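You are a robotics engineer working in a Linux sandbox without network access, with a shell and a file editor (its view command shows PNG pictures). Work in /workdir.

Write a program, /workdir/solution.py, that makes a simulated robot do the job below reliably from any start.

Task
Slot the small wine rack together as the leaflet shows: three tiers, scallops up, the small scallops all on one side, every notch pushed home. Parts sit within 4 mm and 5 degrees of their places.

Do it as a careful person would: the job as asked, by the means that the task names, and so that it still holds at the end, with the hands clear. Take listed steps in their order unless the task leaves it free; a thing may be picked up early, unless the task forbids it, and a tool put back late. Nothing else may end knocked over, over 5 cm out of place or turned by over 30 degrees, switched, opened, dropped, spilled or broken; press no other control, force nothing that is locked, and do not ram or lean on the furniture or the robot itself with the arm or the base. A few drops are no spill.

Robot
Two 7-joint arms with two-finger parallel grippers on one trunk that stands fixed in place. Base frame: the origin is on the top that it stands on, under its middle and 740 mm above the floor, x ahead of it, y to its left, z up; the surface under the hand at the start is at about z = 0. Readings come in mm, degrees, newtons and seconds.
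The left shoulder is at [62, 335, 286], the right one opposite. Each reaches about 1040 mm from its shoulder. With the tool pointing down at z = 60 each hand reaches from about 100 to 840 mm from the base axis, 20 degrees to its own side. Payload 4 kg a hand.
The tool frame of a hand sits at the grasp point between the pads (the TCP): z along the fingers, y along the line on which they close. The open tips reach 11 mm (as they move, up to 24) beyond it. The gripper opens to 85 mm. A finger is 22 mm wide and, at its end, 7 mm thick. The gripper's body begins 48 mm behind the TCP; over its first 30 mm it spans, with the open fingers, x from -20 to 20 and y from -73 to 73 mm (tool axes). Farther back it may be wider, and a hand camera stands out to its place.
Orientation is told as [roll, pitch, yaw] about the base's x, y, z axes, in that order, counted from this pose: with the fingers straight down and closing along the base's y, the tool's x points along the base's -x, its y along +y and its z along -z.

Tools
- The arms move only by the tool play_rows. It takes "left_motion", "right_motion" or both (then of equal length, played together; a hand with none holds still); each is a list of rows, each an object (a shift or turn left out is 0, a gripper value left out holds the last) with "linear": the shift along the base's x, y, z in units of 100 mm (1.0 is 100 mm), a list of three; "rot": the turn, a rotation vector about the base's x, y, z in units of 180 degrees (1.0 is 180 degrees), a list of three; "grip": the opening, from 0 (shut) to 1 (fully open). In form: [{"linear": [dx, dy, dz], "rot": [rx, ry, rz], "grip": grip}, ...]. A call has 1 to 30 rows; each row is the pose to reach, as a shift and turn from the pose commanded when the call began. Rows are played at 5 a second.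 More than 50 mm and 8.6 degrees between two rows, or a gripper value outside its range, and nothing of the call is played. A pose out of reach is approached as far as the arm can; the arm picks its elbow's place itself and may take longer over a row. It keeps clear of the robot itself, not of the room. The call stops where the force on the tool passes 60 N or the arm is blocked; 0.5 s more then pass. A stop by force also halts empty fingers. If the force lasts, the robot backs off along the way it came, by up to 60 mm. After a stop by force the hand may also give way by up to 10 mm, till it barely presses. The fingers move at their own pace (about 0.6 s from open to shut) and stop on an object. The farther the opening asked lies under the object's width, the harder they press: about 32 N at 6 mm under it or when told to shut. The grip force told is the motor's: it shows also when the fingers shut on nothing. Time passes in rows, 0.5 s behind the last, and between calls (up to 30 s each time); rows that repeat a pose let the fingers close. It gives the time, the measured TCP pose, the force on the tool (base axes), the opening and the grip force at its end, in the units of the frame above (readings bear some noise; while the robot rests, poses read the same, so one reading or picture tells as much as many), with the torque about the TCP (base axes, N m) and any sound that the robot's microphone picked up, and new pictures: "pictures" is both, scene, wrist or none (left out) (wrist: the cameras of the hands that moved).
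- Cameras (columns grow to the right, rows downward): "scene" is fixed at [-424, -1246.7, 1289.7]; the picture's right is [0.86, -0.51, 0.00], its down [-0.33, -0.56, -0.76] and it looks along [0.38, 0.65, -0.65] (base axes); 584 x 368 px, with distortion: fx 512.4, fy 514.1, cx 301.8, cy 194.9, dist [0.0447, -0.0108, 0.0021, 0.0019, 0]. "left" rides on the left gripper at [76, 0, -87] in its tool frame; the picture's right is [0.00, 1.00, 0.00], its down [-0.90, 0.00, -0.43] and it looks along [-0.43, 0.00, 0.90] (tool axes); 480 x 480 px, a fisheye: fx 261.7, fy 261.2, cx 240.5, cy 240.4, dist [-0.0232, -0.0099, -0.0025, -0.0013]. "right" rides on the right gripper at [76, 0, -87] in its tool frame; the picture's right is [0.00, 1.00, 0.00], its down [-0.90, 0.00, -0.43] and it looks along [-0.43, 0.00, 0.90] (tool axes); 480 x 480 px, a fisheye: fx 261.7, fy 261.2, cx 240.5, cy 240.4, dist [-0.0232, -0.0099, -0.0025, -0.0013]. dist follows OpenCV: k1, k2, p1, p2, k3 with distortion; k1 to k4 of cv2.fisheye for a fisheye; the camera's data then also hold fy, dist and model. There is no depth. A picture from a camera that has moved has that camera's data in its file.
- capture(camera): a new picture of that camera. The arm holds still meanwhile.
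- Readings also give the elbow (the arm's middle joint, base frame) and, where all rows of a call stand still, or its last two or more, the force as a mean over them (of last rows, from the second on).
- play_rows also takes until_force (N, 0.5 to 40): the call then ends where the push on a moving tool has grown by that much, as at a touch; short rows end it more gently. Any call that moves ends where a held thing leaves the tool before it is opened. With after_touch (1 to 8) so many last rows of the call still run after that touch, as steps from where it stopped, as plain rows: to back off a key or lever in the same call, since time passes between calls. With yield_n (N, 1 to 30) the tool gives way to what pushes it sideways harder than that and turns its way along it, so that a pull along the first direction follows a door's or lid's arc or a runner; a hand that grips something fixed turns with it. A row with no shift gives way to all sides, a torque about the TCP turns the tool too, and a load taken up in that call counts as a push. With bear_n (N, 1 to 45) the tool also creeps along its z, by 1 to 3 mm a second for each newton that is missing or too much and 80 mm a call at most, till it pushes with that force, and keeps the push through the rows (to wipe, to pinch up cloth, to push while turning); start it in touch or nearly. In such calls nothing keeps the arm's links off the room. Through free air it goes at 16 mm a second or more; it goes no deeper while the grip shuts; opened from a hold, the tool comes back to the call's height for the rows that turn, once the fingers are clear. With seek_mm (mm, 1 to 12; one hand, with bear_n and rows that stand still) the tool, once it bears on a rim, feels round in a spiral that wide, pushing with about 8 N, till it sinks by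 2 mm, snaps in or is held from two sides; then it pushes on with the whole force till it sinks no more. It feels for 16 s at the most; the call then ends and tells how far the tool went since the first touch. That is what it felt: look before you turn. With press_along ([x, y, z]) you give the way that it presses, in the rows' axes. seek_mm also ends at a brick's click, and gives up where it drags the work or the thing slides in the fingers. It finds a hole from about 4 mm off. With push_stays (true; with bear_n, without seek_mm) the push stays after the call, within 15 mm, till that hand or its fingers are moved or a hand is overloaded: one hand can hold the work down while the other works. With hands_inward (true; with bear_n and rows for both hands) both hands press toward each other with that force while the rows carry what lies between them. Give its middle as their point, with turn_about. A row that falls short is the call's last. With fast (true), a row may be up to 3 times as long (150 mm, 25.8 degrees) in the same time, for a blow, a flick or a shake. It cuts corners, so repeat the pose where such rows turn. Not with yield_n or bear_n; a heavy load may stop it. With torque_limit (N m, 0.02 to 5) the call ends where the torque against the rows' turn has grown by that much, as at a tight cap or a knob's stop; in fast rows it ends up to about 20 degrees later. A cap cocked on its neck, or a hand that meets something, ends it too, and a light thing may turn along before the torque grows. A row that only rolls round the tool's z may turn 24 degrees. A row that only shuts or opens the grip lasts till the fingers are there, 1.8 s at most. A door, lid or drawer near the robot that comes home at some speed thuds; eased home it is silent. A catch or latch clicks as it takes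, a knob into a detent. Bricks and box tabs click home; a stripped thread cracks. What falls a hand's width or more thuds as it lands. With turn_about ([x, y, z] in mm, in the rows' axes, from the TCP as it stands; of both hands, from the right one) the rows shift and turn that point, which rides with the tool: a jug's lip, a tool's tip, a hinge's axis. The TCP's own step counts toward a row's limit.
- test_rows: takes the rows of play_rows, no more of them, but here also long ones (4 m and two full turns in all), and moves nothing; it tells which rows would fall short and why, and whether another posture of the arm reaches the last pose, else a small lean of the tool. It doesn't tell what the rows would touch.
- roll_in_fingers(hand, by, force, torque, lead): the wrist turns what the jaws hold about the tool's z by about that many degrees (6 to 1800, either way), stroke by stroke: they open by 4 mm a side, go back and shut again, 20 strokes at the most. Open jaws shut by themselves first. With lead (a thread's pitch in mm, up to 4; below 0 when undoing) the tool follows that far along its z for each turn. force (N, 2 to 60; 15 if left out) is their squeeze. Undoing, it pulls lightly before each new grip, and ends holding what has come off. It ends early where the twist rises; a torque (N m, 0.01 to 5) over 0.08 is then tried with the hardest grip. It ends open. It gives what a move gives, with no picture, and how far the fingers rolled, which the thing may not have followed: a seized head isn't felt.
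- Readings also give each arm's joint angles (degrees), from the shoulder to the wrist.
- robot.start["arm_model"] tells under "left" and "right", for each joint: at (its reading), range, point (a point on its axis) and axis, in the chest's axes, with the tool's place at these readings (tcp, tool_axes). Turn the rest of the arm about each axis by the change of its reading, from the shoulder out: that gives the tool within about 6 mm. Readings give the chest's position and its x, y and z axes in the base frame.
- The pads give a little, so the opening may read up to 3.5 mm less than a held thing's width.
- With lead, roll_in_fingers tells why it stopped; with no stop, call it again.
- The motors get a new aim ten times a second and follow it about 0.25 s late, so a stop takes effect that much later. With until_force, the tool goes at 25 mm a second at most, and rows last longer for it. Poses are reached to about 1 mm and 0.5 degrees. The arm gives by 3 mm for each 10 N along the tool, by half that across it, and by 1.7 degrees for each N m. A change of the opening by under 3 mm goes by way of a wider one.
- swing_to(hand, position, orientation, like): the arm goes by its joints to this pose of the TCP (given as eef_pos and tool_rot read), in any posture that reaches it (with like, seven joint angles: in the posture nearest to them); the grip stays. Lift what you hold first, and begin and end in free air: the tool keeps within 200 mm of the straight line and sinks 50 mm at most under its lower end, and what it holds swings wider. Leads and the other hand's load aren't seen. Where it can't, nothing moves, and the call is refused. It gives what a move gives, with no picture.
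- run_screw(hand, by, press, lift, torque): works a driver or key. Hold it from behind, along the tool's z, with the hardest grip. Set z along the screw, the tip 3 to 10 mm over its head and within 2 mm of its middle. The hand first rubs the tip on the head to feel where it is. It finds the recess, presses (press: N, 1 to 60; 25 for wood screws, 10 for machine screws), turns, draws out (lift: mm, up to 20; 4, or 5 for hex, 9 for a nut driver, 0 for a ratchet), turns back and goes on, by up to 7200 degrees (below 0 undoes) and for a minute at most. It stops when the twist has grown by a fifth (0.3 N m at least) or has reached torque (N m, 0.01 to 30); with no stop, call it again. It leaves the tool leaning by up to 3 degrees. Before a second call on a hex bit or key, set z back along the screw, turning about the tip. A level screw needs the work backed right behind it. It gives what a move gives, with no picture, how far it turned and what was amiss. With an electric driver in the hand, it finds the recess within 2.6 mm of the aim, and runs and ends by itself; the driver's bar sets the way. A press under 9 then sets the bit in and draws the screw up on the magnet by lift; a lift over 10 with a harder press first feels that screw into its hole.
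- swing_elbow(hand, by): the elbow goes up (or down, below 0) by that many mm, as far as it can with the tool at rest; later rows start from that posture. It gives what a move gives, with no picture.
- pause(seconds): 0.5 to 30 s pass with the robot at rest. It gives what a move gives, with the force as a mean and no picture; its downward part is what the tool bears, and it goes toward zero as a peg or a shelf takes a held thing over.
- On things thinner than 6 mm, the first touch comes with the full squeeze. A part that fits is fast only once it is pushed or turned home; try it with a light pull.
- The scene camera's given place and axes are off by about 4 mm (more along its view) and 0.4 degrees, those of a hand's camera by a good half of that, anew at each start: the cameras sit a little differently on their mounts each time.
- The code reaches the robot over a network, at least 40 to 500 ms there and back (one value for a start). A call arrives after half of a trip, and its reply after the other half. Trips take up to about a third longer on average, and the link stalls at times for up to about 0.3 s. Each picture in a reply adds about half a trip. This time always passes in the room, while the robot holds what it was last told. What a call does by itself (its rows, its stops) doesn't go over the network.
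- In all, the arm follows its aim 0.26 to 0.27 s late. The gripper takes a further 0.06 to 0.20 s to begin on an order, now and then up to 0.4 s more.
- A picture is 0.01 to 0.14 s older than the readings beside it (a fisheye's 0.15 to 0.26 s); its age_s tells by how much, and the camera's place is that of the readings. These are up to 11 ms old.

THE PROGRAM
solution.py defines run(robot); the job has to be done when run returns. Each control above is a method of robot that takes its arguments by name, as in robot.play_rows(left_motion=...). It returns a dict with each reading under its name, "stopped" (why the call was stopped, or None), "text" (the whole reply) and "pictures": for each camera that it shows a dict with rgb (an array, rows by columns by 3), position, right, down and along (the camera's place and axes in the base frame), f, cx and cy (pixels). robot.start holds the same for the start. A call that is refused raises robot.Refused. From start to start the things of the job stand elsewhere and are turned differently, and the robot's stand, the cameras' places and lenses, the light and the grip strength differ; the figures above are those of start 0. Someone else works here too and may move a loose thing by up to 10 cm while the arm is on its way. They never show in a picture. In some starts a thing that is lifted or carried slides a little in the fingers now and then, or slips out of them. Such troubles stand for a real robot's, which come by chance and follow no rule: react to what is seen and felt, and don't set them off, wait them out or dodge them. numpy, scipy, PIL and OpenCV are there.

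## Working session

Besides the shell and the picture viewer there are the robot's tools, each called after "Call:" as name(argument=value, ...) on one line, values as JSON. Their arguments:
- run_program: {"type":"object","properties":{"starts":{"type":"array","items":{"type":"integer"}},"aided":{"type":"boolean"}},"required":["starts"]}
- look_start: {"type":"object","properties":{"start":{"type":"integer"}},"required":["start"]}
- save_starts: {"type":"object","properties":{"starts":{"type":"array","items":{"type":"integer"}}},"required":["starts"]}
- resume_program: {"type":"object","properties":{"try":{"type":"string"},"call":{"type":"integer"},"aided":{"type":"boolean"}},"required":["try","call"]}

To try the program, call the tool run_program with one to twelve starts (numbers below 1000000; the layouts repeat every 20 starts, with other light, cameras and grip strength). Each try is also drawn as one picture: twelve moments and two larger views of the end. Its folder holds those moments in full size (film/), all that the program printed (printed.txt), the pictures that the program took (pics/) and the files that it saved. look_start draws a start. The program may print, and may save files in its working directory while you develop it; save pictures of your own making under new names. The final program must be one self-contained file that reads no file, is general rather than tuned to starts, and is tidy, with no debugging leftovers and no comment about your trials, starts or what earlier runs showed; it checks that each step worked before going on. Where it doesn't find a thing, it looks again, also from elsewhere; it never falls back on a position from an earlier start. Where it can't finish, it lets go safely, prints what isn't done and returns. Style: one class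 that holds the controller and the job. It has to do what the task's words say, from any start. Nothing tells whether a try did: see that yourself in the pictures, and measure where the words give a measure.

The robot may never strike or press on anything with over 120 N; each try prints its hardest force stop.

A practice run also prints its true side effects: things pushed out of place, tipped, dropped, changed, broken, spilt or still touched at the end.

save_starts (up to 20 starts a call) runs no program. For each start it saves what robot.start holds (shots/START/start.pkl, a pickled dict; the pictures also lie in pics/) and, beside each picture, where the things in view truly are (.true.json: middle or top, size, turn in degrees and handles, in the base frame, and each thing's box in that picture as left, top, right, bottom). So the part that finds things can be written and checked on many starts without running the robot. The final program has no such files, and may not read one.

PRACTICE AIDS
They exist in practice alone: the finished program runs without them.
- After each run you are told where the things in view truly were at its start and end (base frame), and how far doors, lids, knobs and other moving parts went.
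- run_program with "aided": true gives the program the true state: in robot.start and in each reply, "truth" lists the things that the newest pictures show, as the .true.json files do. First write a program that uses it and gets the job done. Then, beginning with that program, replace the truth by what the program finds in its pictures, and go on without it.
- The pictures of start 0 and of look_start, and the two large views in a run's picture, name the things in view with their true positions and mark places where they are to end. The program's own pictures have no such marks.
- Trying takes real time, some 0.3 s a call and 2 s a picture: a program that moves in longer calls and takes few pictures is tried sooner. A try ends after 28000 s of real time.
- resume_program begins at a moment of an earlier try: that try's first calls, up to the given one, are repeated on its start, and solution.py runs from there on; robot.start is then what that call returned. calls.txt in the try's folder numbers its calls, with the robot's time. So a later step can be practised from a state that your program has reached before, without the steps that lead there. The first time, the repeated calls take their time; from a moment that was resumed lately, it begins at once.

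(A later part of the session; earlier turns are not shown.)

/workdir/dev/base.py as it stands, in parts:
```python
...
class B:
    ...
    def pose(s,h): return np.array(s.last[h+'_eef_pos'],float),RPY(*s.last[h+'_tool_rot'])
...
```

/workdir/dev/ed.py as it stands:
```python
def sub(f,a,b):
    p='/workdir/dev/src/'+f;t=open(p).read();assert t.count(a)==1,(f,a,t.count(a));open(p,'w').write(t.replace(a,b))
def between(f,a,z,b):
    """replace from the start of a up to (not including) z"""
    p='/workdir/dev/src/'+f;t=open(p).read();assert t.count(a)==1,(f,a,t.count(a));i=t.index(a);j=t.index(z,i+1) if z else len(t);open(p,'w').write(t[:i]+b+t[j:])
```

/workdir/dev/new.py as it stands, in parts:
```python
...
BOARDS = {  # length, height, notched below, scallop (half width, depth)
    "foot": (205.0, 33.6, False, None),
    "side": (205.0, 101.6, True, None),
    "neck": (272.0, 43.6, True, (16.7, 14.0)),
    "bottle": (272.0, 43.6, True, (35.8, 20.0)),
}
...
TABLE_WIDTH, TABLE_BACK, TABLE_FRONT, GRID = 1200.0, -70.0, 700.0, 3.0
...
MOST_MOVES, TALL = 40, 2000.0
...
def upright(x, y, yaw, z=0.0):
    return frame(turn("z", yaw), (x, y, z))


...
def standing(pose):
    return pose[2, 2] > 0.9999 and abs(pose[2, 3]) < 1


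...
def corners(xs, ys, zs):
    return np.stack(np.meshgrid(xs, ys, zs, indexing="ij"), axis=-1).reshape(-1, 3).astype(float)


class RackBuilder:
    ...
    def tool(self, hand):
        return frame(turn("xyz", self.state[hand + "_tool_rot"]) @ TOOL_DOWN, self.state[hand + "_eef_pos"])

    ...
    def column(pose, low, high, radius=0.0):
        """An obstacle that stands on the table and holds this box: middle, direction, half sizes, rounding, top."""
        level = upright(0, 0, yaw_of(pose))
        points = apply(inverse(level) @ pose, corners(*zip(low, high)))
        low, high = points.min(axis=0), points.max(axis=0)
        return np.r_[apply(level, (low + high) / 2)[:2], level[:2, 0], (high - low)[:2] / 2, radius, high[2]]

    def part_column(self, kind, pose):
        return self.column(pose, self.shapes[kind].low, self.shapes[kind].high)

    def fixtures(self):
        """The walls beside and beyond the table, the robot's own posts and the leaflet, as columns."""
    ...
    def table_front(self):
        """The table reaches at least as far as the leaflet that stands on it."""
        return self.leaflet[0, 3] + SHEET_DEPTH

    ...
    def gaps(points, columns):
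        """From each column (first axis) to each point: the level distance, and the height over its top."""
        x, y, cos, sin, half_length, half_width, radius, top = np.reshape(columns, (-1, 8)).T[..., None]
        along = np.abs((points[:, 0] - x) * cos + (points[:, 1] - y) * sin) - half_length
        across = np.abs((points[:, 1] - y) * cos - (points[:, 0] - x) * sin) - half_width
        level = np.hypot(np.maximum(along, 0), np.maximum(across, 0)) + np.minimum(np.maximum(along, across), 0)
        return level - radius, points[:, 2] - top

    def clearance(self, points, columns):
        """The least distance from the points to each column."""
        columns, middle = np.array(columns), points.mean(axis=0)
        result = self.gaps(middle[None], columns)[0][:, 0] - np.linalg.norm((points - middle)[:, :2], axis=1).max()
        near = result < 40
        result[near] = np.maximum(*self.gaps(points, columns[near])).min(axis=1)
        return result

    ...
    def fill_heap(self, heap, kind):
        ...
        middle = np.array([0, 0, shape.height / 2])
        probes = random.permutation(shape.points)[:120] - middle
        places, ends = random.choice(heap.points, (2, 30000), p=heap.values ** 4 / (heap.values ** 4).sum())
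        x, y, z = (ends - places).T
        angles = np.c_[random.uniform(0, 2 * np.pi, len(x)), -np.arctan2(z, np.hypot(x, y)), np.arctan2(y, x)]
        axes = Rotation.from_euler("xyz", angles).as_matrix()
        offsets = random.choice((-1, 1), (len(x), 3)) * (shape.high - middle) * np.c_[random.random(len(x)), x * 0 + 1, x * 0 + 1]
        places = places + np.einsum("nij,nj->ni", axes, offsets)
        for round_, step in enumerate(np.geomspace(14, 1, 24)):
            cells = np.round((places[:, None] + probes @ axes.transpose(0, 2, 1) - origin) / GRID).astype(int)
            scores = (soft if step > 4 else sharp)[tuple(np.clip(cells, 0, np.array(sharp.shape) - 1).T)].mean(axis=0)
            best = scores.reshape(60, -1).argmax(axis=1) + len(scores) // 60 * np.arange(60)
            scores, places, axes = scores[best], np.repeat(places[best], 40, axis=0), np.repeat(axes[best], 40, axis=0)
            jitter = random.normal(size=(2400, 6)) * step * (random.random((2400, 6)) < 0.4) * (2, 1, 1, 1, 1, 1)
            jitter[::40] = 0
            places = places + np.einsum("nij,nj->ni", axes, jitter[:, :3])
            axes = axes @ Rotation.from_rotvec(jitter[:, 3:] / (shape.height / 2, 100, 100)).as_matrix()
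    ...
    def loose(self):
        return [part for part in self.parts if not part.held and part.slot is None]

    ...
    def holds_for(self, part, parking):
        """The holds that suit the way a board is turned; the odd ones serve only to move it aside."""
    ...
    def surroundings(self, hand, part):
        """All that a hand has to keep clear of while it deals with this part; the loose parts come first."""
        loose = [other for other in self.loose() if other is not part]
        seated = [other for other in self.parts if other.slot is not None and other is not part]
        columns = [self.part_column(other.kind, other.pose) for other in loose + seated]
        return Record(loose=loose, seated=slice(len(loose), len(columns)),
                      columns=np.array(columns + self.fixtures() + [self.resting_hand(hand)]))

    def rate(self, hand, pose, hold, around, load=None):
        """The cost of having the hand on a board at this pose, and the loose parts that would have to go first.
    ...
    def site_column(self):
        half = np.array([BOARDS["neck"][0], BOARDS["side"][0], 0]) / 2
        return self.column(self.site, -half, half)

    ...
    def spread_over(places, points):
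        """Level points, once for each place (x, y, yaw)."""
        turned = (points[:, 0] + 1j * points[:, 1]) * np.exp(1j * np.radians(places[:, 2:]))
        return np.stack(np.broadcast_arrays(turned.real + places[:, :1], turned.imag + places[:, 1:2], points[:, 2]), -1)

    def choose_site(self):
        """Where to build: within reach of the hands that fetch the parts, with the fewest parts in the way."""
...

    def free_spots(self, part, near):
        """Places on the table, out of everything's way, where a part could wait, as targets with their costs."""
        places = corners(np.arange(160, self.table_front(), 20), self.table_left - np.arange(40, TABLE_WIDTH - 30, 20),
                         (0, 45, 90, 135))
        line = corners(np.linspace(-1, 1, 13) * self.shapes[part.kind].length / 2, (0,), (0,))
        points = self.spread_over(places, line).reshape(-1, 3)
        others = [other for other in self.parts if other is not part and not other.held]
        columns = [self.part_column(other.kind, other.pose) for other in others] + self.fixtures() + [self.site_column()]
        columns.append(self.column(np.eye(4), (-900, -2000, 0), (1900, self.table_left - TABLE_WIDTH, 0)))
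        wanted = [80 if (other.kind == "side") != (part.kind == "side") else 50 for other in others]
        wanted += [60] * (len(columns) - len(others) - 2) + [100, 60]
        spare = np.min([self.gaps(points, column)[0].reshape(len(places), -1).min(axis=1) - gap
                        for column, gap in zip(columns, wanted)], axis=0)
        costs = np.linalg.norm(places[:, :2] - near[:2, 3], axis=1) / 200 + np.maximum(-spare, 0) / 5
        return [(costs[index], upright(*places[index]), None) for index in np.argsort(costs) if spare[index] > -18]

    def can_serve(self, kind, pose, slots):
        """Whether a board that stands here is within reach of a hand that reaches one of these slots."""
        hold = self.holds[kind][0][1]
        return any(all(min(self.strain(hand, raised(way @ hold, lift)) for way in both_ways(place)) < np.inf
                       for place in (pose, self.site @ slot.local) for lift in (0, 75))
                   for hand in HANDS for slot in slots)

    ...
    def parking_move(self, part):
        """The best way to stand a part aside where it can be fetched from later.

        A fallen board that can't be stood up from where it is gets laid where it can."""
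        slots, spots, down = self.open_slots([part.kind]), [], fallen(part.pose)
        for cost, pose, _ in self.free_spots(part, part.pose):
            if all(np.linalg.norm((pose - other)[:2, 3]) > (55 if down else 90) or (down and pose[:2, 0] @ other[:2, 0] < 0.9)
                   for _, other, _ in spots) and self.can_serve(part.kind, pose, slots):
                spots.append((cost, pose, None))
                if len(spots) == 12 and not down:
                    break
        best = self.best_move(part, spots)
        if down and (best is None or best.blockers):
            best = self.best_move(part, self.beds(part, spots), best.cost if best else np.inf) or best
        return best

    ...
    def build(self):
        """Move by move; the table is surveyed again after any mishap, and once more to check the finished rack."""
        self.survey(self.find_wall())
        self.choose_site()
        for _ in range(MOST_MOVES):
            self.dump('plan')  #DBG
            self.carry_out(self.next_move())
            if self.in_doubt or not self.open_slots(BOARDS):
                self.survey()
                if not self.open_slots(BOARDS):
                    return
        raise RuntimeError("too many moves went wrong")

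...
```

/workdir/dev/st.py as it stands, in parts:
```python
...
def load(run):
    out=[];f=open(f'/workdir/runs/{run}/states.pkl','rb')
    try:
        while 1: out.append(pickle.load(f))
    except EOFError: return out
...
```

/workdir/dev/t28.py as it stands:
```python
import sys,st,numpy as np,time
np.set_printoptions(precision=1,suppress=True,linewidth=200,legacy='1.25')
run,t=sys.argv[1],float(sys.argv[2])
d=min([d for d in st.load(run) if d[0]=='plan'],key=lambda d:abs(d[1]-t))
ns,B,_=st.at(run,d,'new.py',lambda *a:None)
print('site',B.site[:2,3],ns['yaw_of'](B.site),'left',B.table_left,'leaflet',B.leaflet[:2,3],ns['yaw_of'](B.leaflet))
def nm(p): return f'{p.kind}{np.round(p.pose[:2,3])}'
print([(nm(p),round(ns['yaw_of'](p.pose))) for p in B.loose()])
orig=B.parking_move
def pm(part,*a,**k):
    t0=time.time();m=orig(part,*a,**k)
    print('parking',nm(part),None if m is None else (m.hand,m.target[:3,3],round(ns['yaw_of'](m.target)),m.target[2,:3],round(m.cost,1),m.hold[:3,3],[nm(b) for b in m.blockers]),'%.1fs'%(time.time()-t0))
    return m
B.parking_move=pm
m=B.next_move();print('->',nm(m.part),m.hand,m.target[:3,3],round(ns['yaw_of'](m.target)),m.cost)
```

```bash
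cd /workdir/dev && cat >> t28.py <<'E'
if len(sys.argv)>3:
    p=[p for p in B.loose() if not ns['standing'](p.pose)][0]
    print(p.pose)
    for hand in ns['HANDS']:
        around=B.surroundings(hand,p)
        for c,h in B.holds_for(p,True):
            for s in ns['both_ways'](p.pose):
                r=B.rate(hand,s,h,around)
                if r[0]<np.inf: print(hand,c,h[:3,3],(s@h)[:3,3],round(ns['lean_of'](s@h)),round(r[0],1),[nm(b) for b in r[1]])
    sp=B.free_spots(p,p.pose);print(len(sp),[(round(c,1),q[:2,3],round(ns['yaw_of'](q))) for c,q,_ in sp])
E
OMP_NUM_THREADS=1 python t28.py 017_start11 249.8 x | cut -c1-1500
```

```text
site [310.   0.] 0.0 left 599.3 leaflet [494.   12.3] 3.0000000000000004
[('side[ 384. -457.]', 16), ('side[ 329. -382.]', 0), ('side[ 299. -247.]', 5), ('side[ 386. -317.]', 179), ('bottle[293. 431.]', 173), ('bottle[324. 201.]', 17), ('neck[383. 379.]', 180), ('bottle[421. 319.]', 10), ('neck[389. 509.]', 170), ('foot[161. 240.]', 45), ('foot[ 285. -168.]', 15), ('neck[311.  97.]', -2)]
parking neck[311.  97.] None 0.4s
parking neck[311.  97.] None 0.3s
parking foot[161. 240.] ('right', array([160. , 239.3,   0. ]), 45, array([0., 0., 1.]), 0.6, array([ 0.,  0., 29.]), []) 0.1s
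-> foot[161. 240.] right [160.  239.3   0. ] 45 0.5805019644240343
[[  1.    0.    0.  311.4]
 [ -0.   -0.    1.   97.3]
 [  0.   -1.   -0.    9. ]
 [  0.    0.    0.    1. ]]
left 12.0 [-128.8   19.4  -11.1] [439.7  81.   28.4] 30 2.2 []
left 12.0 [128.8  19.4 -11.1] [182.2  91.4  28.4] 30 0.0 []
left 12.666666666666666 [-128.8   19.5   -8.1] [439.8  84.   28.5] 20 1.4 []
left 12.666666666666666 [-128.8   19.5   -8.1] [439.8  84.   28.5] 20 2.6 []
left 12.666666666666666 [128.8  19.5  -8.1] [182.3  94.4  28.5] 20 0.0 []
left 12.666666666666666 [128.8  18.6 -13.5] [182.1  89.1  27.6] 40 0.0 []
left 13.333333333333334 [-128.8   18.7   -4.5] [440.   87.6  27.7] 10 1.3 []
left 13.333333333333334 [-128.8   18.7   -4.5] [440.   87.6  27.7] 10 2.0 []
left 13.333333333333334 [128.8  18.7  -4.5] [182.5  98.   27.7] 10 0.0 []
right 12.0 [-128.8   19.4  -11.1] [439.7  81.   28.4] 30 2.3 []
right 12.0 [-128.8   19.4  -11.1] [439.7  81.   28.4] 30 2.2 []
right 12.0 [128.8  19.4  54.7] [184.9 157.2  28.4] 30 20.2 ['bottle[324. 201.]']
right 12.666666666666666 [-128.8   19.5   -8.1] [439.8  84.   28.5] 20 1.8 []
right 12.666666666666666 [-128.8   19.5   -8.1] [439.8  84.   28.5] 20 1.4 []
right 12.666666666666666 [128.8  19.5  51.7] [184.7 154.2  28.5] 20 20.0 ['bottle[324. 201.]']
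right 13.333333333333334 [-128.8   18.7   -4.5] [440.   87.6  27.7] 10 2.1 []
right 13.333333333333334 [-128.8   18.7   -4.5] [440.   87.6  27.7] 10 1.3 []
right 13.333333333333334 [128.8  18.7  48.1] [184.6 150.6  27.7] 10 20.0 ['bottle[324. 201.]']
right 13.333333333333334 [128.8  18.7  -4.5] [182.5  98.   27.7] 10 0.0 []
32 [(2.8, array([ 580. , -400.7]), 90), (2.9, array([ 600. , -400.7]), 90), (2.9, array([ 620. , -400.7]), 90), (3.0, array([ 640. , -400.7]), 90), (4.3, array([600. , 419.3]), 90), (4.4, array([600. , 439.3]), 90), (4.5, array([620. , 439.3]), 90), (4.5, array([ 560. , -400.7]), 90), (4.6, array([640. , 439.3]), 90), (4.6, array([520. , 559.3]), 0), (4.6, array([620. , 419.3]), 90), (4.9, array([640. , 419.3]), 90), (5.0, array([660. , 439.3]), 90), (5.2, array([ 520. , -540.7]), 0), (5.2, array([660. , 419.3]), 90), (5.2, array([ 640. , -380.7]), 90), (5.3, array([500. , 559.3]), 0), (5.4, array([ 620. , -380.7]), 90), (5.6, array([ 600. , -380.7]), 90), (5.6, array([ 660. , -380.7]), 90), (5.6, array([ 660. , -400.7]), 90), (5.7, array([ 580. , -380.7]), 90), (5.9, array([ 560. , -380.7]), 90), (5.9, array([480. , 559.3]), 0), (6.1, array([ 560. , -420.7]), 90), (6.1, array([ 500. , -540.7]), 0), (6.1, array([ 580. , -420.7]), 90), (6.2, array([ 600. , -420.7]), 90), (6.2, array([ 620. , -420.7]), 90), (6.3, array([ 640. , -420.7]), 90), (6.3, array([ 560. , -460.7]), 45), (6.3, array([ 660. , -420.7]), 90)]
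```

```bash
cd /workdir/dev && grep -v "fill\|flip?\|lying?\|UNW" ../runs/017_start6/debug.txt | cut -c1-300; ls ../runs/017_start6; cat rec.py replay.py
```

```text
survey 33.3 12 [('s', 326, -525), ('s', 221, -387), ('s', 292, -594), ('s', 355, -476), ('b', 359, 74), ('n', 284, 27), ('b', 377, 179), ('n', 313, 122), ('b', 349, 354), ('n', 334, 238), ('f', 245, -138), ('f', 244, -249)] 0.76
  pick 53.6 [-0.2 -0.2  0.  -0.   0.  -0. ] 0.68 surprise 0
  calib 0.4 0.67 [-0.4 -0.   0.  -0.  -0.  -0. ] -0.32
DROPPED side [ 336.9 -462.1  130. ]
FALLEN side [ 380.3 -484.8   25.5] [-0.  -0.9  0.4] 0.78
FALLEN side [ 322.2 -586.6    9. ] [-0.  1. -0.] 0.63
FALLEN side [ 354.4 -536.7   26.9] [-0.   0.9  0.4] 0.79
survey 89.7 12 [('s', 221, -386), ('n', 284, 27), ('b', 359, 74), ('n', 335, 238), ('b', 377, 179), ('n', 313, 122), ('b', 349, 354), ('f', 246, -137), ('f', 244, -249), ('s', 384, -437), ('s', 326, -536), ('s', 357, -489)] 0.63
  pick 117.7 [ 0.1 -0.5 -0.  -0.  -0.   0. ] 0.83 surprise 78
  calib 0.0 0.7 [-0.5 -0.   0.   0.  -0.  -0. ] -0.34
DROPPED neck [347.1 163.7 130. ]
FALLEN side [ 380.3 -484.8   24.9] [0.  0.9 0.4] 0.8
FALLEN side [ 354.4 -536.7   26.7] [-0.   0.9  0.4] 0.77
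FALLEN side [ 322.1 -586.8    9. ] [-0.  1. -0.] 0.89
FALLEN neck [313.  103.2  21.3] [ 0.  -0.7  0.7] 0.67
survey 154.0 12 [('s', 221, -386), ('n', 334, 239), ('b', 349, 355), ('b', 359, 73), ('n', 352, 155), ('b', 377, 180), ('f', 246, -137), ('f', 244, -249), ('s', 385, -437), ('s', 357, -489), ('s', 326, -536), ('n', 313, 119)] 0.67
MOVE 154.0 side right [ 357.2 -489.2] -> [ 160.  -548.4    0. ] -90 PARK hold [ 95.3  19.4 112.7] 9 60 14.1
  pick 198.1 [ 0.1  2.1  0.9 -0.5 -0.1  1.1] 0.59 surprise 0
  corners 1.0 0.3333333333333333
  RIGHT 206.7 [0. 0. 0. 0. 0. 0.] 0.3 w 15.4 [-51.3  33.3 -18.5  89.4   2.1  62.5 121.3]
  RIGHT 211.0 [0. 0. 0. 0. 0. 0.] 0.3 w 15.4 [-63.9  12.5   6.3 117.   -1.6  50.6  71.3]
  RIGHT 214.2 [0. 0. 0. 0. 0. 0.] 0.22 w 15.4 [-30.7  50.   13.6  96.3  26.8  83.4  28.5]
  SET [ 0.   0.8 -6.3  0.1 -0.  -0.2] [-0.1, 0.7, -1.9] stopped in row 6 (right hand): the force on the tool changed by as much as was asked; the commanded pose now lies on the row's line, as far along as the tool got
FALLEN side [ 384.1 -463.9    9. ] [ 0. -1.  0.] 0.82
FALLEN side [ 322.7 -587.3    9. ] [-0.  1.  0.] 0.82
FALLEN side [ 167.4 -547.3   18.2] [0.  1.  0.2] 0.8
FALLEN neck [313.1 102.8  21.2] [ 0.  -0.7  0.7] 0.7
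survey 250.5 12 [('s', 222, -386), ('n', 335, 238), ('b', 359, 72), ('b', 349, 354), ('n', 352, 154), ('b', 377, 179), ('f', 245, -137), ('f', 244, -249), ('s', 384, -413), ('s', 326, -537), ('s', 118, -550), ('n', 313, 119)] 0.67
MOVE 250.5 side right [ 383.8 -413.1] -> [ 560.  -608.4    0. ] 135 PARK hold [ 95.3  19.4 112.7] 30 60 16.2
  pick 293.5 [ 0.1  0.   0.5 -0.   0.1 -0. ] 0.67 surprise 0
  corners 1.0 0.3333333333333333
  RIGHT 302.5 [  0.1 -10.1   2.1  -5.4   0.    2.4] 0.67 w 15.5 [-64.1  54.2 -47.5  81.1  11.   71.4 112.2]
  RIGHT 313.3 [ 0.8 -9.8 -1.  -3.7 -0.4  0.4] 0.7 w 15.5 [ -35.6   29.5  -11.2   90.8    6.4   60.4 -112.3]
  RIGHT 316.5 [ 3.   1.8 -3.3  0.2 -1.9 -0.6] 0.7 w 15.5 [-83.8  49.5 -40.9 104.2 -30.9  43.6 -60. ]
  SET [-1.3 -0.8  0.7 -0.1  0.1 -0.3] [-0.4, -0.6, -0.3] stopped in row 5 (right hand): the force on the tool changed by as much as was asked; the commanded pose now lies on the row's line, as far along as the tool got
FALLEN side [ 322.6 -586.9    9. ] [ 0. -1.  0.] 0.82
FALLEN side [ 167.3 -547.2   18.3] [0.  1.  0.2] 0.8
FALLEN neck [312.9 103.   21.1] [-0.   0.7  0.7] 0.67
FALLEN side [ 560.2 -608.6   50.8] [-0.  0.  1.] 0.9
survey 358.2 12 [('s', 221, -386), ('n', 334, 239), ('b', 349, 355), ('b', 359, 73), ('n', 352, 155), ('b', 376, 180), ('f', 245, -137), ('f', 244, -249), ('s', 326, -536), ('s', 118, -550), ('n', 313, 119), ('s', 560, -609)] 0.66
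MOVE 358.2 side right [ 117.5 -550.3] -> [ 240.  -468.4    0. ] 180 PARK hold [-95.3  19.5 109.7] 9 70 16.5
  pick 400.5 [-0.8 -0.5  0.  -0.2 -0.   0. ] 0.87 surprise 0
  corners 1.0 0.3333333333333333
  RIGHT 409.4 [ 0.2 -7.6  0.9 -5.6 -0.4 -1.4] 0.69 w 15.7 [ -7.7  35.6  70.2 115.2 -29.6  57.1 -84.2]
  RIGHT 413.8 [ 0.7 -1.8  0.8 -0.3 -0.4 -0.4] 0.62 w 15.7 [ 11.   13.7  49.5 121.2 -13.5  50.7 -43.8]
  RIGHT 417.0 [-2.2  1.5 -2.6  1.5  1.3  0.8] 0.67 w 15.7 [-39.6  56.   29.1  93.3 -39.1 104.7  -0.3]
  SET [ 0.  -0.8  0.2 -0.1 -0.1 -0.2] [0.0, 0.1, -0.2] stopped in row 5 (right hand): the force on the tool changed by as much as was asked; the commanded pose now lies on the row's line, as far along as the tool got
FALLEN side [ 322.8 -586.6    9. ] [0. 1. 0.] 0.84
FALLEN neck [313.1 103.2  21.2] [-0.   0.7  0.7] 0.7
FALLEN side [ 560.6 -608.9   50.8] [0. 0. 1.] 0.86
survey 452.9 12 [('s', 222, -386), ('s', 240, -469), ('n', 335, 239), ('b', 359, 73), ('n', 352, 155), ('b', 349, 355), ('b', 377, 180), ('f', 246, -137), ('f', 244, -249), ('s', 326, -536), ('n', 313, 119), ('s', 561, -609)] 0.68
MOVE 452.9 side right [ 326.1 -535.9] -> [ 320.  -528.4    0. ] 180 PARK hold [ 95.3  19.5 109.7] 20 70 15.4
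  pick 492.0 [ 0.1  0.   0.9 -0.  -0.1 -0. ] 0.74 surprise 0
  corners 1.0 0.3333333333333333
  RIGHT 501.3 [-0.6 -7.6  1.6 -2.5  0.6  1.7] 0.73 w 15.3 [-72.3  50.7 -41.6  78.5  15.4  72.9 119.3]
  RIGHT 509.1 [-0.4 -2.9  0.4 -1.   0.1  0.4] 0.7 w 15.3 [-62.2   5.7  -9.3 126.4   0.9  48.  -37.6]
  RIGHT 512.4 [ 2.2 -0.3 -3.2 -2.1 -1.4 -0.7] 0.72 w 15.3 [-79.   56.3 -10.5  89.6 -13.1  97.3 -18.3]
  SET [-0.3 -0.5  0.5 -0.2  0.2 -0.3] [-0.4, -0.3, 0.7] stopped in row 5 (right hand): the force on the tool changed by as much as was asked; the commanded pose now lies on the row's line, as far along as the tool got
FALLEN neck [312.8 103.   20.9] [ 0.  -0.7  0.7] 0.69
FALLEN side [ 559.9 -609.2   50.8] [ 0. -0.  1.] 0.87
survey 547.8 12 [('s', 321, -530), ('s', 221, -386), ('s', 240, -469), ('n', 334, 238), ('b', 349, 355), ('b', 359, 73), ('n', 352, 155), ('b', 377, 180), ('f', 246, -137), ('f', 244, -249), ('n', 313, 119), ('s', 560, -609)] 0.69
MOVE 547.8 neck left [312.6 118.8] -> [580.  171.6   0. ] 90 PARK hold [-128.8   14.6   59.5] 17 30 15.5
  pick 573.4 [ 0.2  0.   0.5 -0.3 -0.1  0.1] 0.68 surprise 0
  RIGHT 581.3 [0. 0. 0. 0. 0. 0.] 0.44 w 14.5 [ 38.4  33.9 -42.7 119.7  30.6  55.6 -12.3]
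  RIGHT 587.0 [-0.1 -1.2 -1.   0.5  0.3 -0.9] 0.7 w 14.5 [ 42.7  34.4   5.2 102.5  39.8  24.4 -73. ]
  RIGHT 589.2 [ 0.3  0.3 -1.2  0.2  0.6  0.1] 0.65 w 14.5 [ 47.1  39.8  10.9 104.4  45.1  17.9 -81.9]
  SET [-0.2 -0.4 -0.4 -0.1  0.  -0.2] [-0.5, 0.4, 0.5] stopped in row 5 (left hand): the force on the tool changed by as much as was asked; the commanded pose now lies on the row's line, as far along as the tool got
FALLEN side [ 559.9 -609.1   50.8] [-0. -0.  1.] 0.86
survey 623.4 11 [('s', 321, -530), ('s', 221, -386), ('s', 240, -469), ('b', 359, 74), ('n', 334, 239), ('n', 352, 155), ('b', 349, 355), ('b', 377, 180), ('f', 246, -137), ('f', 244, -249), ('s', 560, -609)] 0.79
survey 666.7 12 [('s', 321, -530), ('s', 560, -609), ('s', 240, -469), ('s', 221, -386), ('b', 359, 74), ('n', 334, 239), ('b', 349, 355), ('n', 581, 171), ('n', 352, 155), ('b', 377, 180), ('f', 245, -137), ('f', 244, -249)] 0.76
calls.txt
debug.txt
film
film.png
log.pkl
pics
printed.txt
solution.py
states.pkl


class Recorder:
    def __init__(self, robot):
        self.robot, self.Refused, self.start, self.log = robot, robot.Refused, robot.start, []
        self.keep("start", {}, robot.start)

    def keep(self, name, kw, r):
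        c = {k: v for k, v in r.items() if k != "pictures"}
        c["pictures"] = {h: {a: (cv2.imencode(".png", b)[1] if a == "rgb" else b) for a, b in p.items()} for h, p in (r.get("pictures") or {}).items()}
        self.log.append((name, kw, c))

    def __getattr__(self, name):
        def call(**kw):
            r = getattr(self.robot, name)(**kw)
            self.keep(name, kw, r)
            return r
        return call


plain_run = run


def run(robot):
    import pickle
    recorder = Recorder(robot)
    try:
        plain_run(recorder)
    finally:
        pickle.dump(recorder.log, open("log.pkl", "wb"))
"""Replay a run's log through the current source (replies are taken in order, whatever is asked)."""
import sys,pickle,cv2,numpy as np
class End(Exception): pass
class Replay:
    class Refused(Exception): pass
        s.L=pickle.load(open(path+'/log.pkl','rb'));s.i=0;s.start=s.get()
    def get(s,name=None):
        if s.i>=len(s.L): raise End
        n,kw,c=s.L[s.i];s.i+=1
        if name and n!=name: print('DIVERGED at',s.i-1,n,name);raise End
        c=dict(c);c['pictures']={h:dict(p,rgb=cv2.imdecode(p['rgb'],1)) for h,p in c['pictures'].items()}
        return c
    def __getattr__(s,name): return lambda **kw: s.get(name)
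def builder(path,src='/workdir/solution.py'):
    ns={};exec(open(src).read(),ns);R=Replay(path);return ns,ns['RackBuilder'](R)
```

```bash
cd /workdir/dev && cat > t29.py <<'E'
import sys,st,numpy as np,time
np.set_printoptions(precision=1,suppress=True,linewidth=200,legacy='1.25')
run=sys.argv[1]
for d in st.load(run):
    if d[0]=='find': print(d[1],d[3]['leaflet'][:2,3],np.degrees(np.arctan2(d[3]['leaflet'][1,0],d[3]['leaflet'][0,0])).round(1),d[3]['table_left'])
d=[d for d in st.load(run) if d[0]=='find'][0]
ns,B,_=st.at(run,d,'new.py',lambda *a:None)
cols=np.array(B.fixtures()[6:])
for i,(n,kw,c) in enumerate(B.robot.L):
    if 'time' not in c or 'left_eef_pos' not in c: continue
    B.state=c
    for h in ns['HANDS']:
        g=B.clearance(ns['apply'](B.tool(h),B.hand_points),cols).min()
        F=np.array(c[h+'_ft_force'])
        if g<25 or np.linalg.norm(F)>5: print(i,c['time'],h,n,round(g,1),B.tool(h)[:3,3],F,c[h+'_elbow'],c.get('stopped') and c['stopped'][:40])
E
OMP_NUM_THREADS=1 python t29.py 017_start6
```

```text
33.3 [ 485.  -264.4] 0.0 451.6
89.7 [ 491.  -261.4] 4.5 451.6
154.0 [ 491.  -261.4] 4.5 451.6
250.5 [ 491.  -261.4] 4.5 451.6
358.2 [ 491.  -261.4] 4.5 451.6
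452.9 [ 491.  -261.4] 4.5 451.6
547.8 [ 491.  -261.4] 4.5 451.6
623.4 [ 491.  -261.4] 4.5 451.6
666.7 [ 497.  -261.4] 1.5 451.6
80 297.6 right play_rows 23.2 [ 479.6 -525.2   28.2] [0.6 0.  1. ] [225.2, -667.1, 477.8] None
81 298.8 right play_rows 23.3 [ 479.7 -525.3   28.3] [ 0.5 -0.4  0.9] [225.2, -667.1, 477.8] None
82 300.3 right play_rows 23.6 [ 480.3 -525.6   58.4] [-0.5  0.1 -1.8] [215.7, -655.8, 503.1] None
167 589.2 left play_rows 21.2 [565.   42.4  88.7] [ 0.1 -0.7 -0.8] [248.2, 136.1, 606.4] None
168 590.9 left play_rows 19.7 [565.4  41.6  73.9] [ 0.9 -0.1 -0.4] [247.4, 120.8, 597.8] None
169 592.7 left play_rows 19.8 [565.   41.7  59. ] [-0.5  0.4  0.5] [250.3, 107.4, 585.6] stopped in row 5 (left hand): the force 
170 594.1 left play_rows 19.8 [565.   41.7  58.9] [ 0.7 -0.3 -0.2] [250.3, 107.4, 585.6] None
171 595.8 left play_rows 22.9 [546.5  41.2  89.7] [0.2 0.1 0.7] [230.5, 128.0, 608.9] None
173 599.2 left play_rows 21.5 [546.4  41.8 139. ] [0.5 0.2 0.1] [338.5, 232.7, 585.8] None
```

View /workdir/runs/017_start6/film.png

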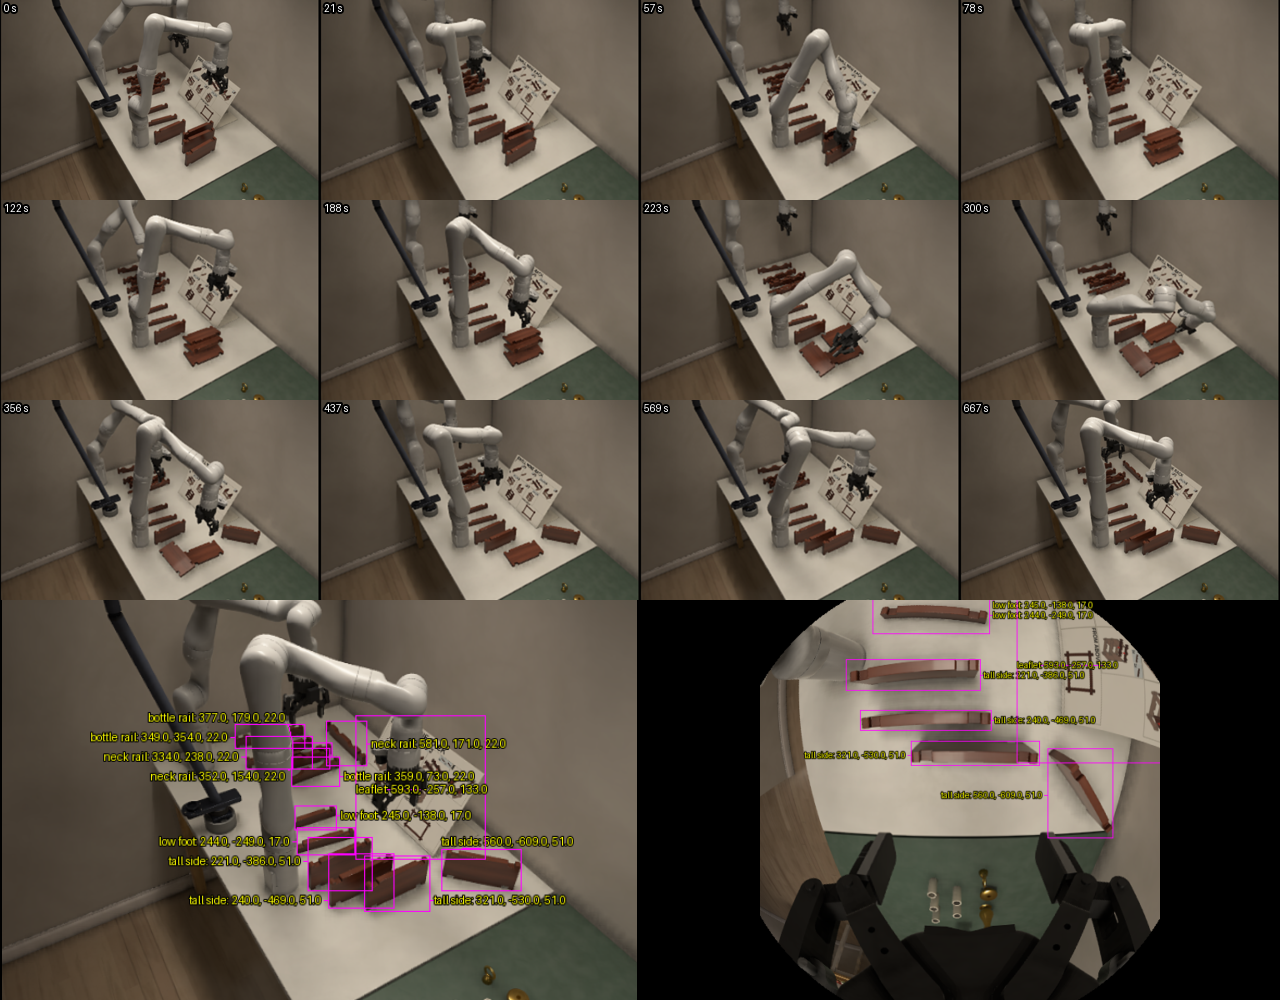

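```bash
cd /workdir/dev && python - <<'E'
from ed import *
between('40_plan.py','    def free_spots(','    def can_serve(','''    def free_spots(self, part):
        """Places on the table, out of everything's way, where a part could wait, as targets with their costs.

        A standing part has to leave its place; a fallen one may be put on the rack's site for want of room."""
        places = corners(np.arange(160, self.table_front(), 20), self.table_left - np.arange(40, TABLE_WIDTH - 30, 20),
                         (0, 45, 90, 135))
        points = self.spread_over(places, corners(np.linspace(-0.5, 0.5, 13) * BOARDS[part.kind][0], (0,), (0,)))

        def room(column):
            return self.gaps(points.reshape(-1, 3), column)[0].reshape(len(places), -1).min(axis=1)

        beyond_table = self.column(np.eye(4), (-900, -2000, 0), (1900, self.table_left - TABLE_WIDTH, 0))
        spares = [room(column) - 60 for column in self.fixtures() + [beyond_table]]
        for other in self.parts:
            if other is not part and not other.held:
                wanted = 80 if (other.kind == "side") != (part.kind == "side") else 50
                spares.append(room(self.part_column(other.kind, other.pose)) - wanted)
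        spares.append(np.maximum(room(self.site_column()) - 100, -100 if standing(part.pose) else -17))
        spare, distance = np.min(spares, axis=0), np.linalg.norm(places[:, :2] - part.pose[:2, 3], axis=1)
        costs, usable = distance / 200 + np.maximum(-spare, 0) / 5, (spare > -18) & (distance >= 60 * standing(part.pose))
        return [(costs[index], upright(*places[index]), None) for index in np.argsort(costs) if usable[index]]

''')
sub('40_plan.py','self.free_spots(part, part.pose)','self.free_spots(part)')
sub('50_job.py','''        self.choose_site()
        for _ in range(MOST_MOVES):
''','''        for _ in range(MOST_MOVES):
            if self.just_surveyed and not any(slot.part for slot in self.slots):
                self.choose_site()
''')
sub('35_find.py','for round_, step in enumerate(np.geomspace(14, 1, 24)):','for step in np.geomspace(14, 1, 24):')
E
python build.py && cp ../solution.py new.py && OMP_NUM_THREADS=1 python t28.py 017_start11 249.8; cat both.sh; sed -n 1,80p kin.py
```

```text
1723 lines
site [310.   0.] 0.0 left 599.3 leaflet [494.   12.3] 3.0000000000000004
[('side[ 384. -457.]', 16), ('side[ 329. -382.]', 0), ('side[ 299. -247.]', 5), ('side[ 386. -317.]', 179), ('bottle[293. 431.]', 173), ('bottle[324. 201.]', 17), ('neck[383. 379.]', 180), ('bottle[421. 319.]', 10), ('neck[389. 509.]', 170), ('foot[161. 240.]', 45), ('foot[ 285. -168.]', 15), ('neck[311.  97.]', -2)]
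parking neck[311.  97.] ('left', array([300. , -62.5,   9. ]), 180, array([0., 1., 0.]), 21.8, array([128.8,  19.5,  -8.1]), []) 1.1s
-> neck[311.  97.] left [300.  -62.5   9. ] 180 21.77455012086218
export OMP_NUM_THREADS=1 OPENBLAS_NUM_THREADS=1; (python $1 0 1 2 3 4 5 6 7 8 9 > /tmp/a.txt 2>&1 & python $1 10 11 12 13 14 15 16 17 18 19 > /tmp/b.txt 2>&1; wait); cat /tmp/a.txt /tmp/b.txt
"""Kinematics-only run of the whole job: what the elbows do."""
from off import *
from t20 import fkj,step
from scipy.optimize import least_squares
import sys,time
class Fake:
    class Refused(Exception): pass
    def __init__(s,n):
        s.start=cam.start(n);s.m=s.start['arm_model'];s.q={h:np.array(s.start[h+'_joint angles'],float) for h in HANDS}
        s.cmd={h:fkj(s.m[h],s.q[h])[:2] for h in HANDS};s.t=0;s.worst=(-1e9,);s.tag='';s.j3=0;s.swings=0;s.dev=0;s.w={h:85. for h in HANDS};s.lim=[];s.trace=False
        s.start=dict(s.start,**s.reply())
    def note(s,h,q):
        if h=='left':
            e=fkj(s.m[h],q)[3][3]
            if e[1]>s.worst[0]: s.worst=(e[1],s.tag,np.round(q[:3]))
        s.j3=max(s.j3,abs(q[2]))
        if (np.abs(q)>[175,126,175,145,175,117,175]).any(): s.lim.append((s.tag,h,np.round(q)))
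    def reply(s):
        r={'time':s.t,'stopped':None,'pictures':{}}
        for h in HANDS:
            p,R=s.cmd[h];r[h+'_eef_pos']=p.tolist();r[h+'_tool_rot']=Rotation.from_matrix(R@TOOL_DOWN).as_euler('xyz',degrees=True).tolist()
            r[h+'_joint angles']=s.q[h].tolist();r[h+'_grip_width']=s.w[h];r[h+'_ft_force']=[0,0,0];r[h+'_elbow']=fkj(s.m[h],s.q[h])[3][3].tolist()
        return r
    def play_rows(s,**kw):
        for h in HANDS:
            if h+'_motion' in kw:
                p0,R0=s.cmd[h]
                for r in kw[h+'_motion']:
                    s.cmd[h]=p0+100*np.array(r['linear']),Rotation.from_rotvec(np.array(r['rot'])*np.pi).as_matrix()@R0
                    s.q[h]=step(s.m[h],s.q[h],*s.cmd[h],n=2);s.note(h,s.q[h])
                if s.trace: print(s.tag,h,np.round(s.cmd[h][0]),np.round(s.q[h]))
                n=len(kw[h+'_motion'])
        s.t+=n/5+.8
        return s.reply()
    def swing_to(s,hand,position,orientation,like):
        h=hand;s.cmd[h]=np.array(position),turn('xyz',orientation)@TOOL_DOWN;q=np.array(like,float)
        for _ in range(6): q=step(s.m[h],q,*s.cmd[h],n=1)
        for f in np.linspace(0,1,12):
            x=s.q[h]+f*(q-s.q[h]);s.note(h,x);s.dev=max(s.dev,np.linalg.norm(fkj(s.m[h],x)[0]-s.cmd[h][0]))
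        if s.trace: print(s.tag,'SWING',h,np.round(s.q[h]),np.round(q))
        s.q[h]=q;s.t+=4;s.swings+=1
        return s.reply()
    def swing_elbow(s,hand,by):
        h=hand;q=s.q[h]
        for _ in range(60):
            _,_,J,p=fkj(s.m[h],q);n=np.linalg.svd(J)[2][-1]*5
            c=[step(s.m[h],q+k*n,*s.cmd[h],n=2) for k in(1,-1)];z=[fkj(s.m[h],x)[3][3,2] for x in c]
            if max(z)-p[3,2]<1.7: break
            q=c[int(np.argmax(z))];s.note(h,q)
        if s.trace: print('ELBOW',h,np.round(s.q[h]),np.round(q))
        s.q[h]=q;return s.reply()
import off
off.debug=lambda *a:print(*a) if 'ROUTE' in a[0] else None
class Kin(Job):
    def look(s,h): return None
    def table_reach(s,view):
        y=s.camera(Record(tool=s.tool('left'),hand='left'))[1,3]+400
        return (s.true_left,True) if s.true_left<y else (y,False)
def simulate(n,trace=False):
    R=Fake(n);R.trace=trace;J=Kin(R);J.true_left=float(open(rundir(n)+'/printed.txt').read().split()[0])
    R.tag='wall';J.find_wall();R.tag='sweep'
    def survey():
        if hasattr(J,'before_sweep'): J.before_sweep()
        for st in SWEEPS[:1+n%2]: J.sweep(st)
    survey()
    J.parts=[J.new_part(p.kind,p.pose) for p in true_parts(n)]
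    t=[t for t in cam.truth(n) if t['name']=='leaflet'][0];J.leaflet=upright(*t['centre'][:2],t['yaw']+90)@frame(origin=(-96.5,0,0))
    J.choose_site();k=0;first=R.worst;R.worst=(-1e9,)
    while J.open_slots(BOARDS) and k<25:
        k+=1;m=J.next_move();h=m.hand;R.tag=f'm{k}'
        J.retire(HANDS[h=='left'])
        J.ready_arm(h,[raised(pose @ m.hold, lift) for pose in (m.source, m.target) for lift in (75, 0, 75)])
        R.tag=f'm{k}pick';J.travel({h:raised(m.source@m.hold,max(TRAVEL_HEIGHT-m.hold[2,3],70))},floor=TRAVEL_HEIGHT);J.move(h,m.source@m.hold);J.move(h,raised(J.aim[h],30))
        m.part.held=h;m.part.pose=inverse(m.hold);R.tag=f'm{k}place'
        J.travel({h:raised(m.target@m.hold,72)});J.move(h,m.target@m.hold);J.move(h,raised(J.aim[h],55))
        m.part.held=None;m.part.pose=m.target;m.part.slot=m.slot
        if m.slot: m.slot.part=m.part
    room=lambda w:(round(J.true_left+30-67-w[0]),)+w[1:]
    print(n,round(J.true_left),'moves',k,'room: survey',*room(first),'job',*room(R.worst),'j3',round(R.j3),'swings',R.swings,'dev',round(R.dev),'lim',R.lim[:1],flush=True)
if __name__=='__main__':
```

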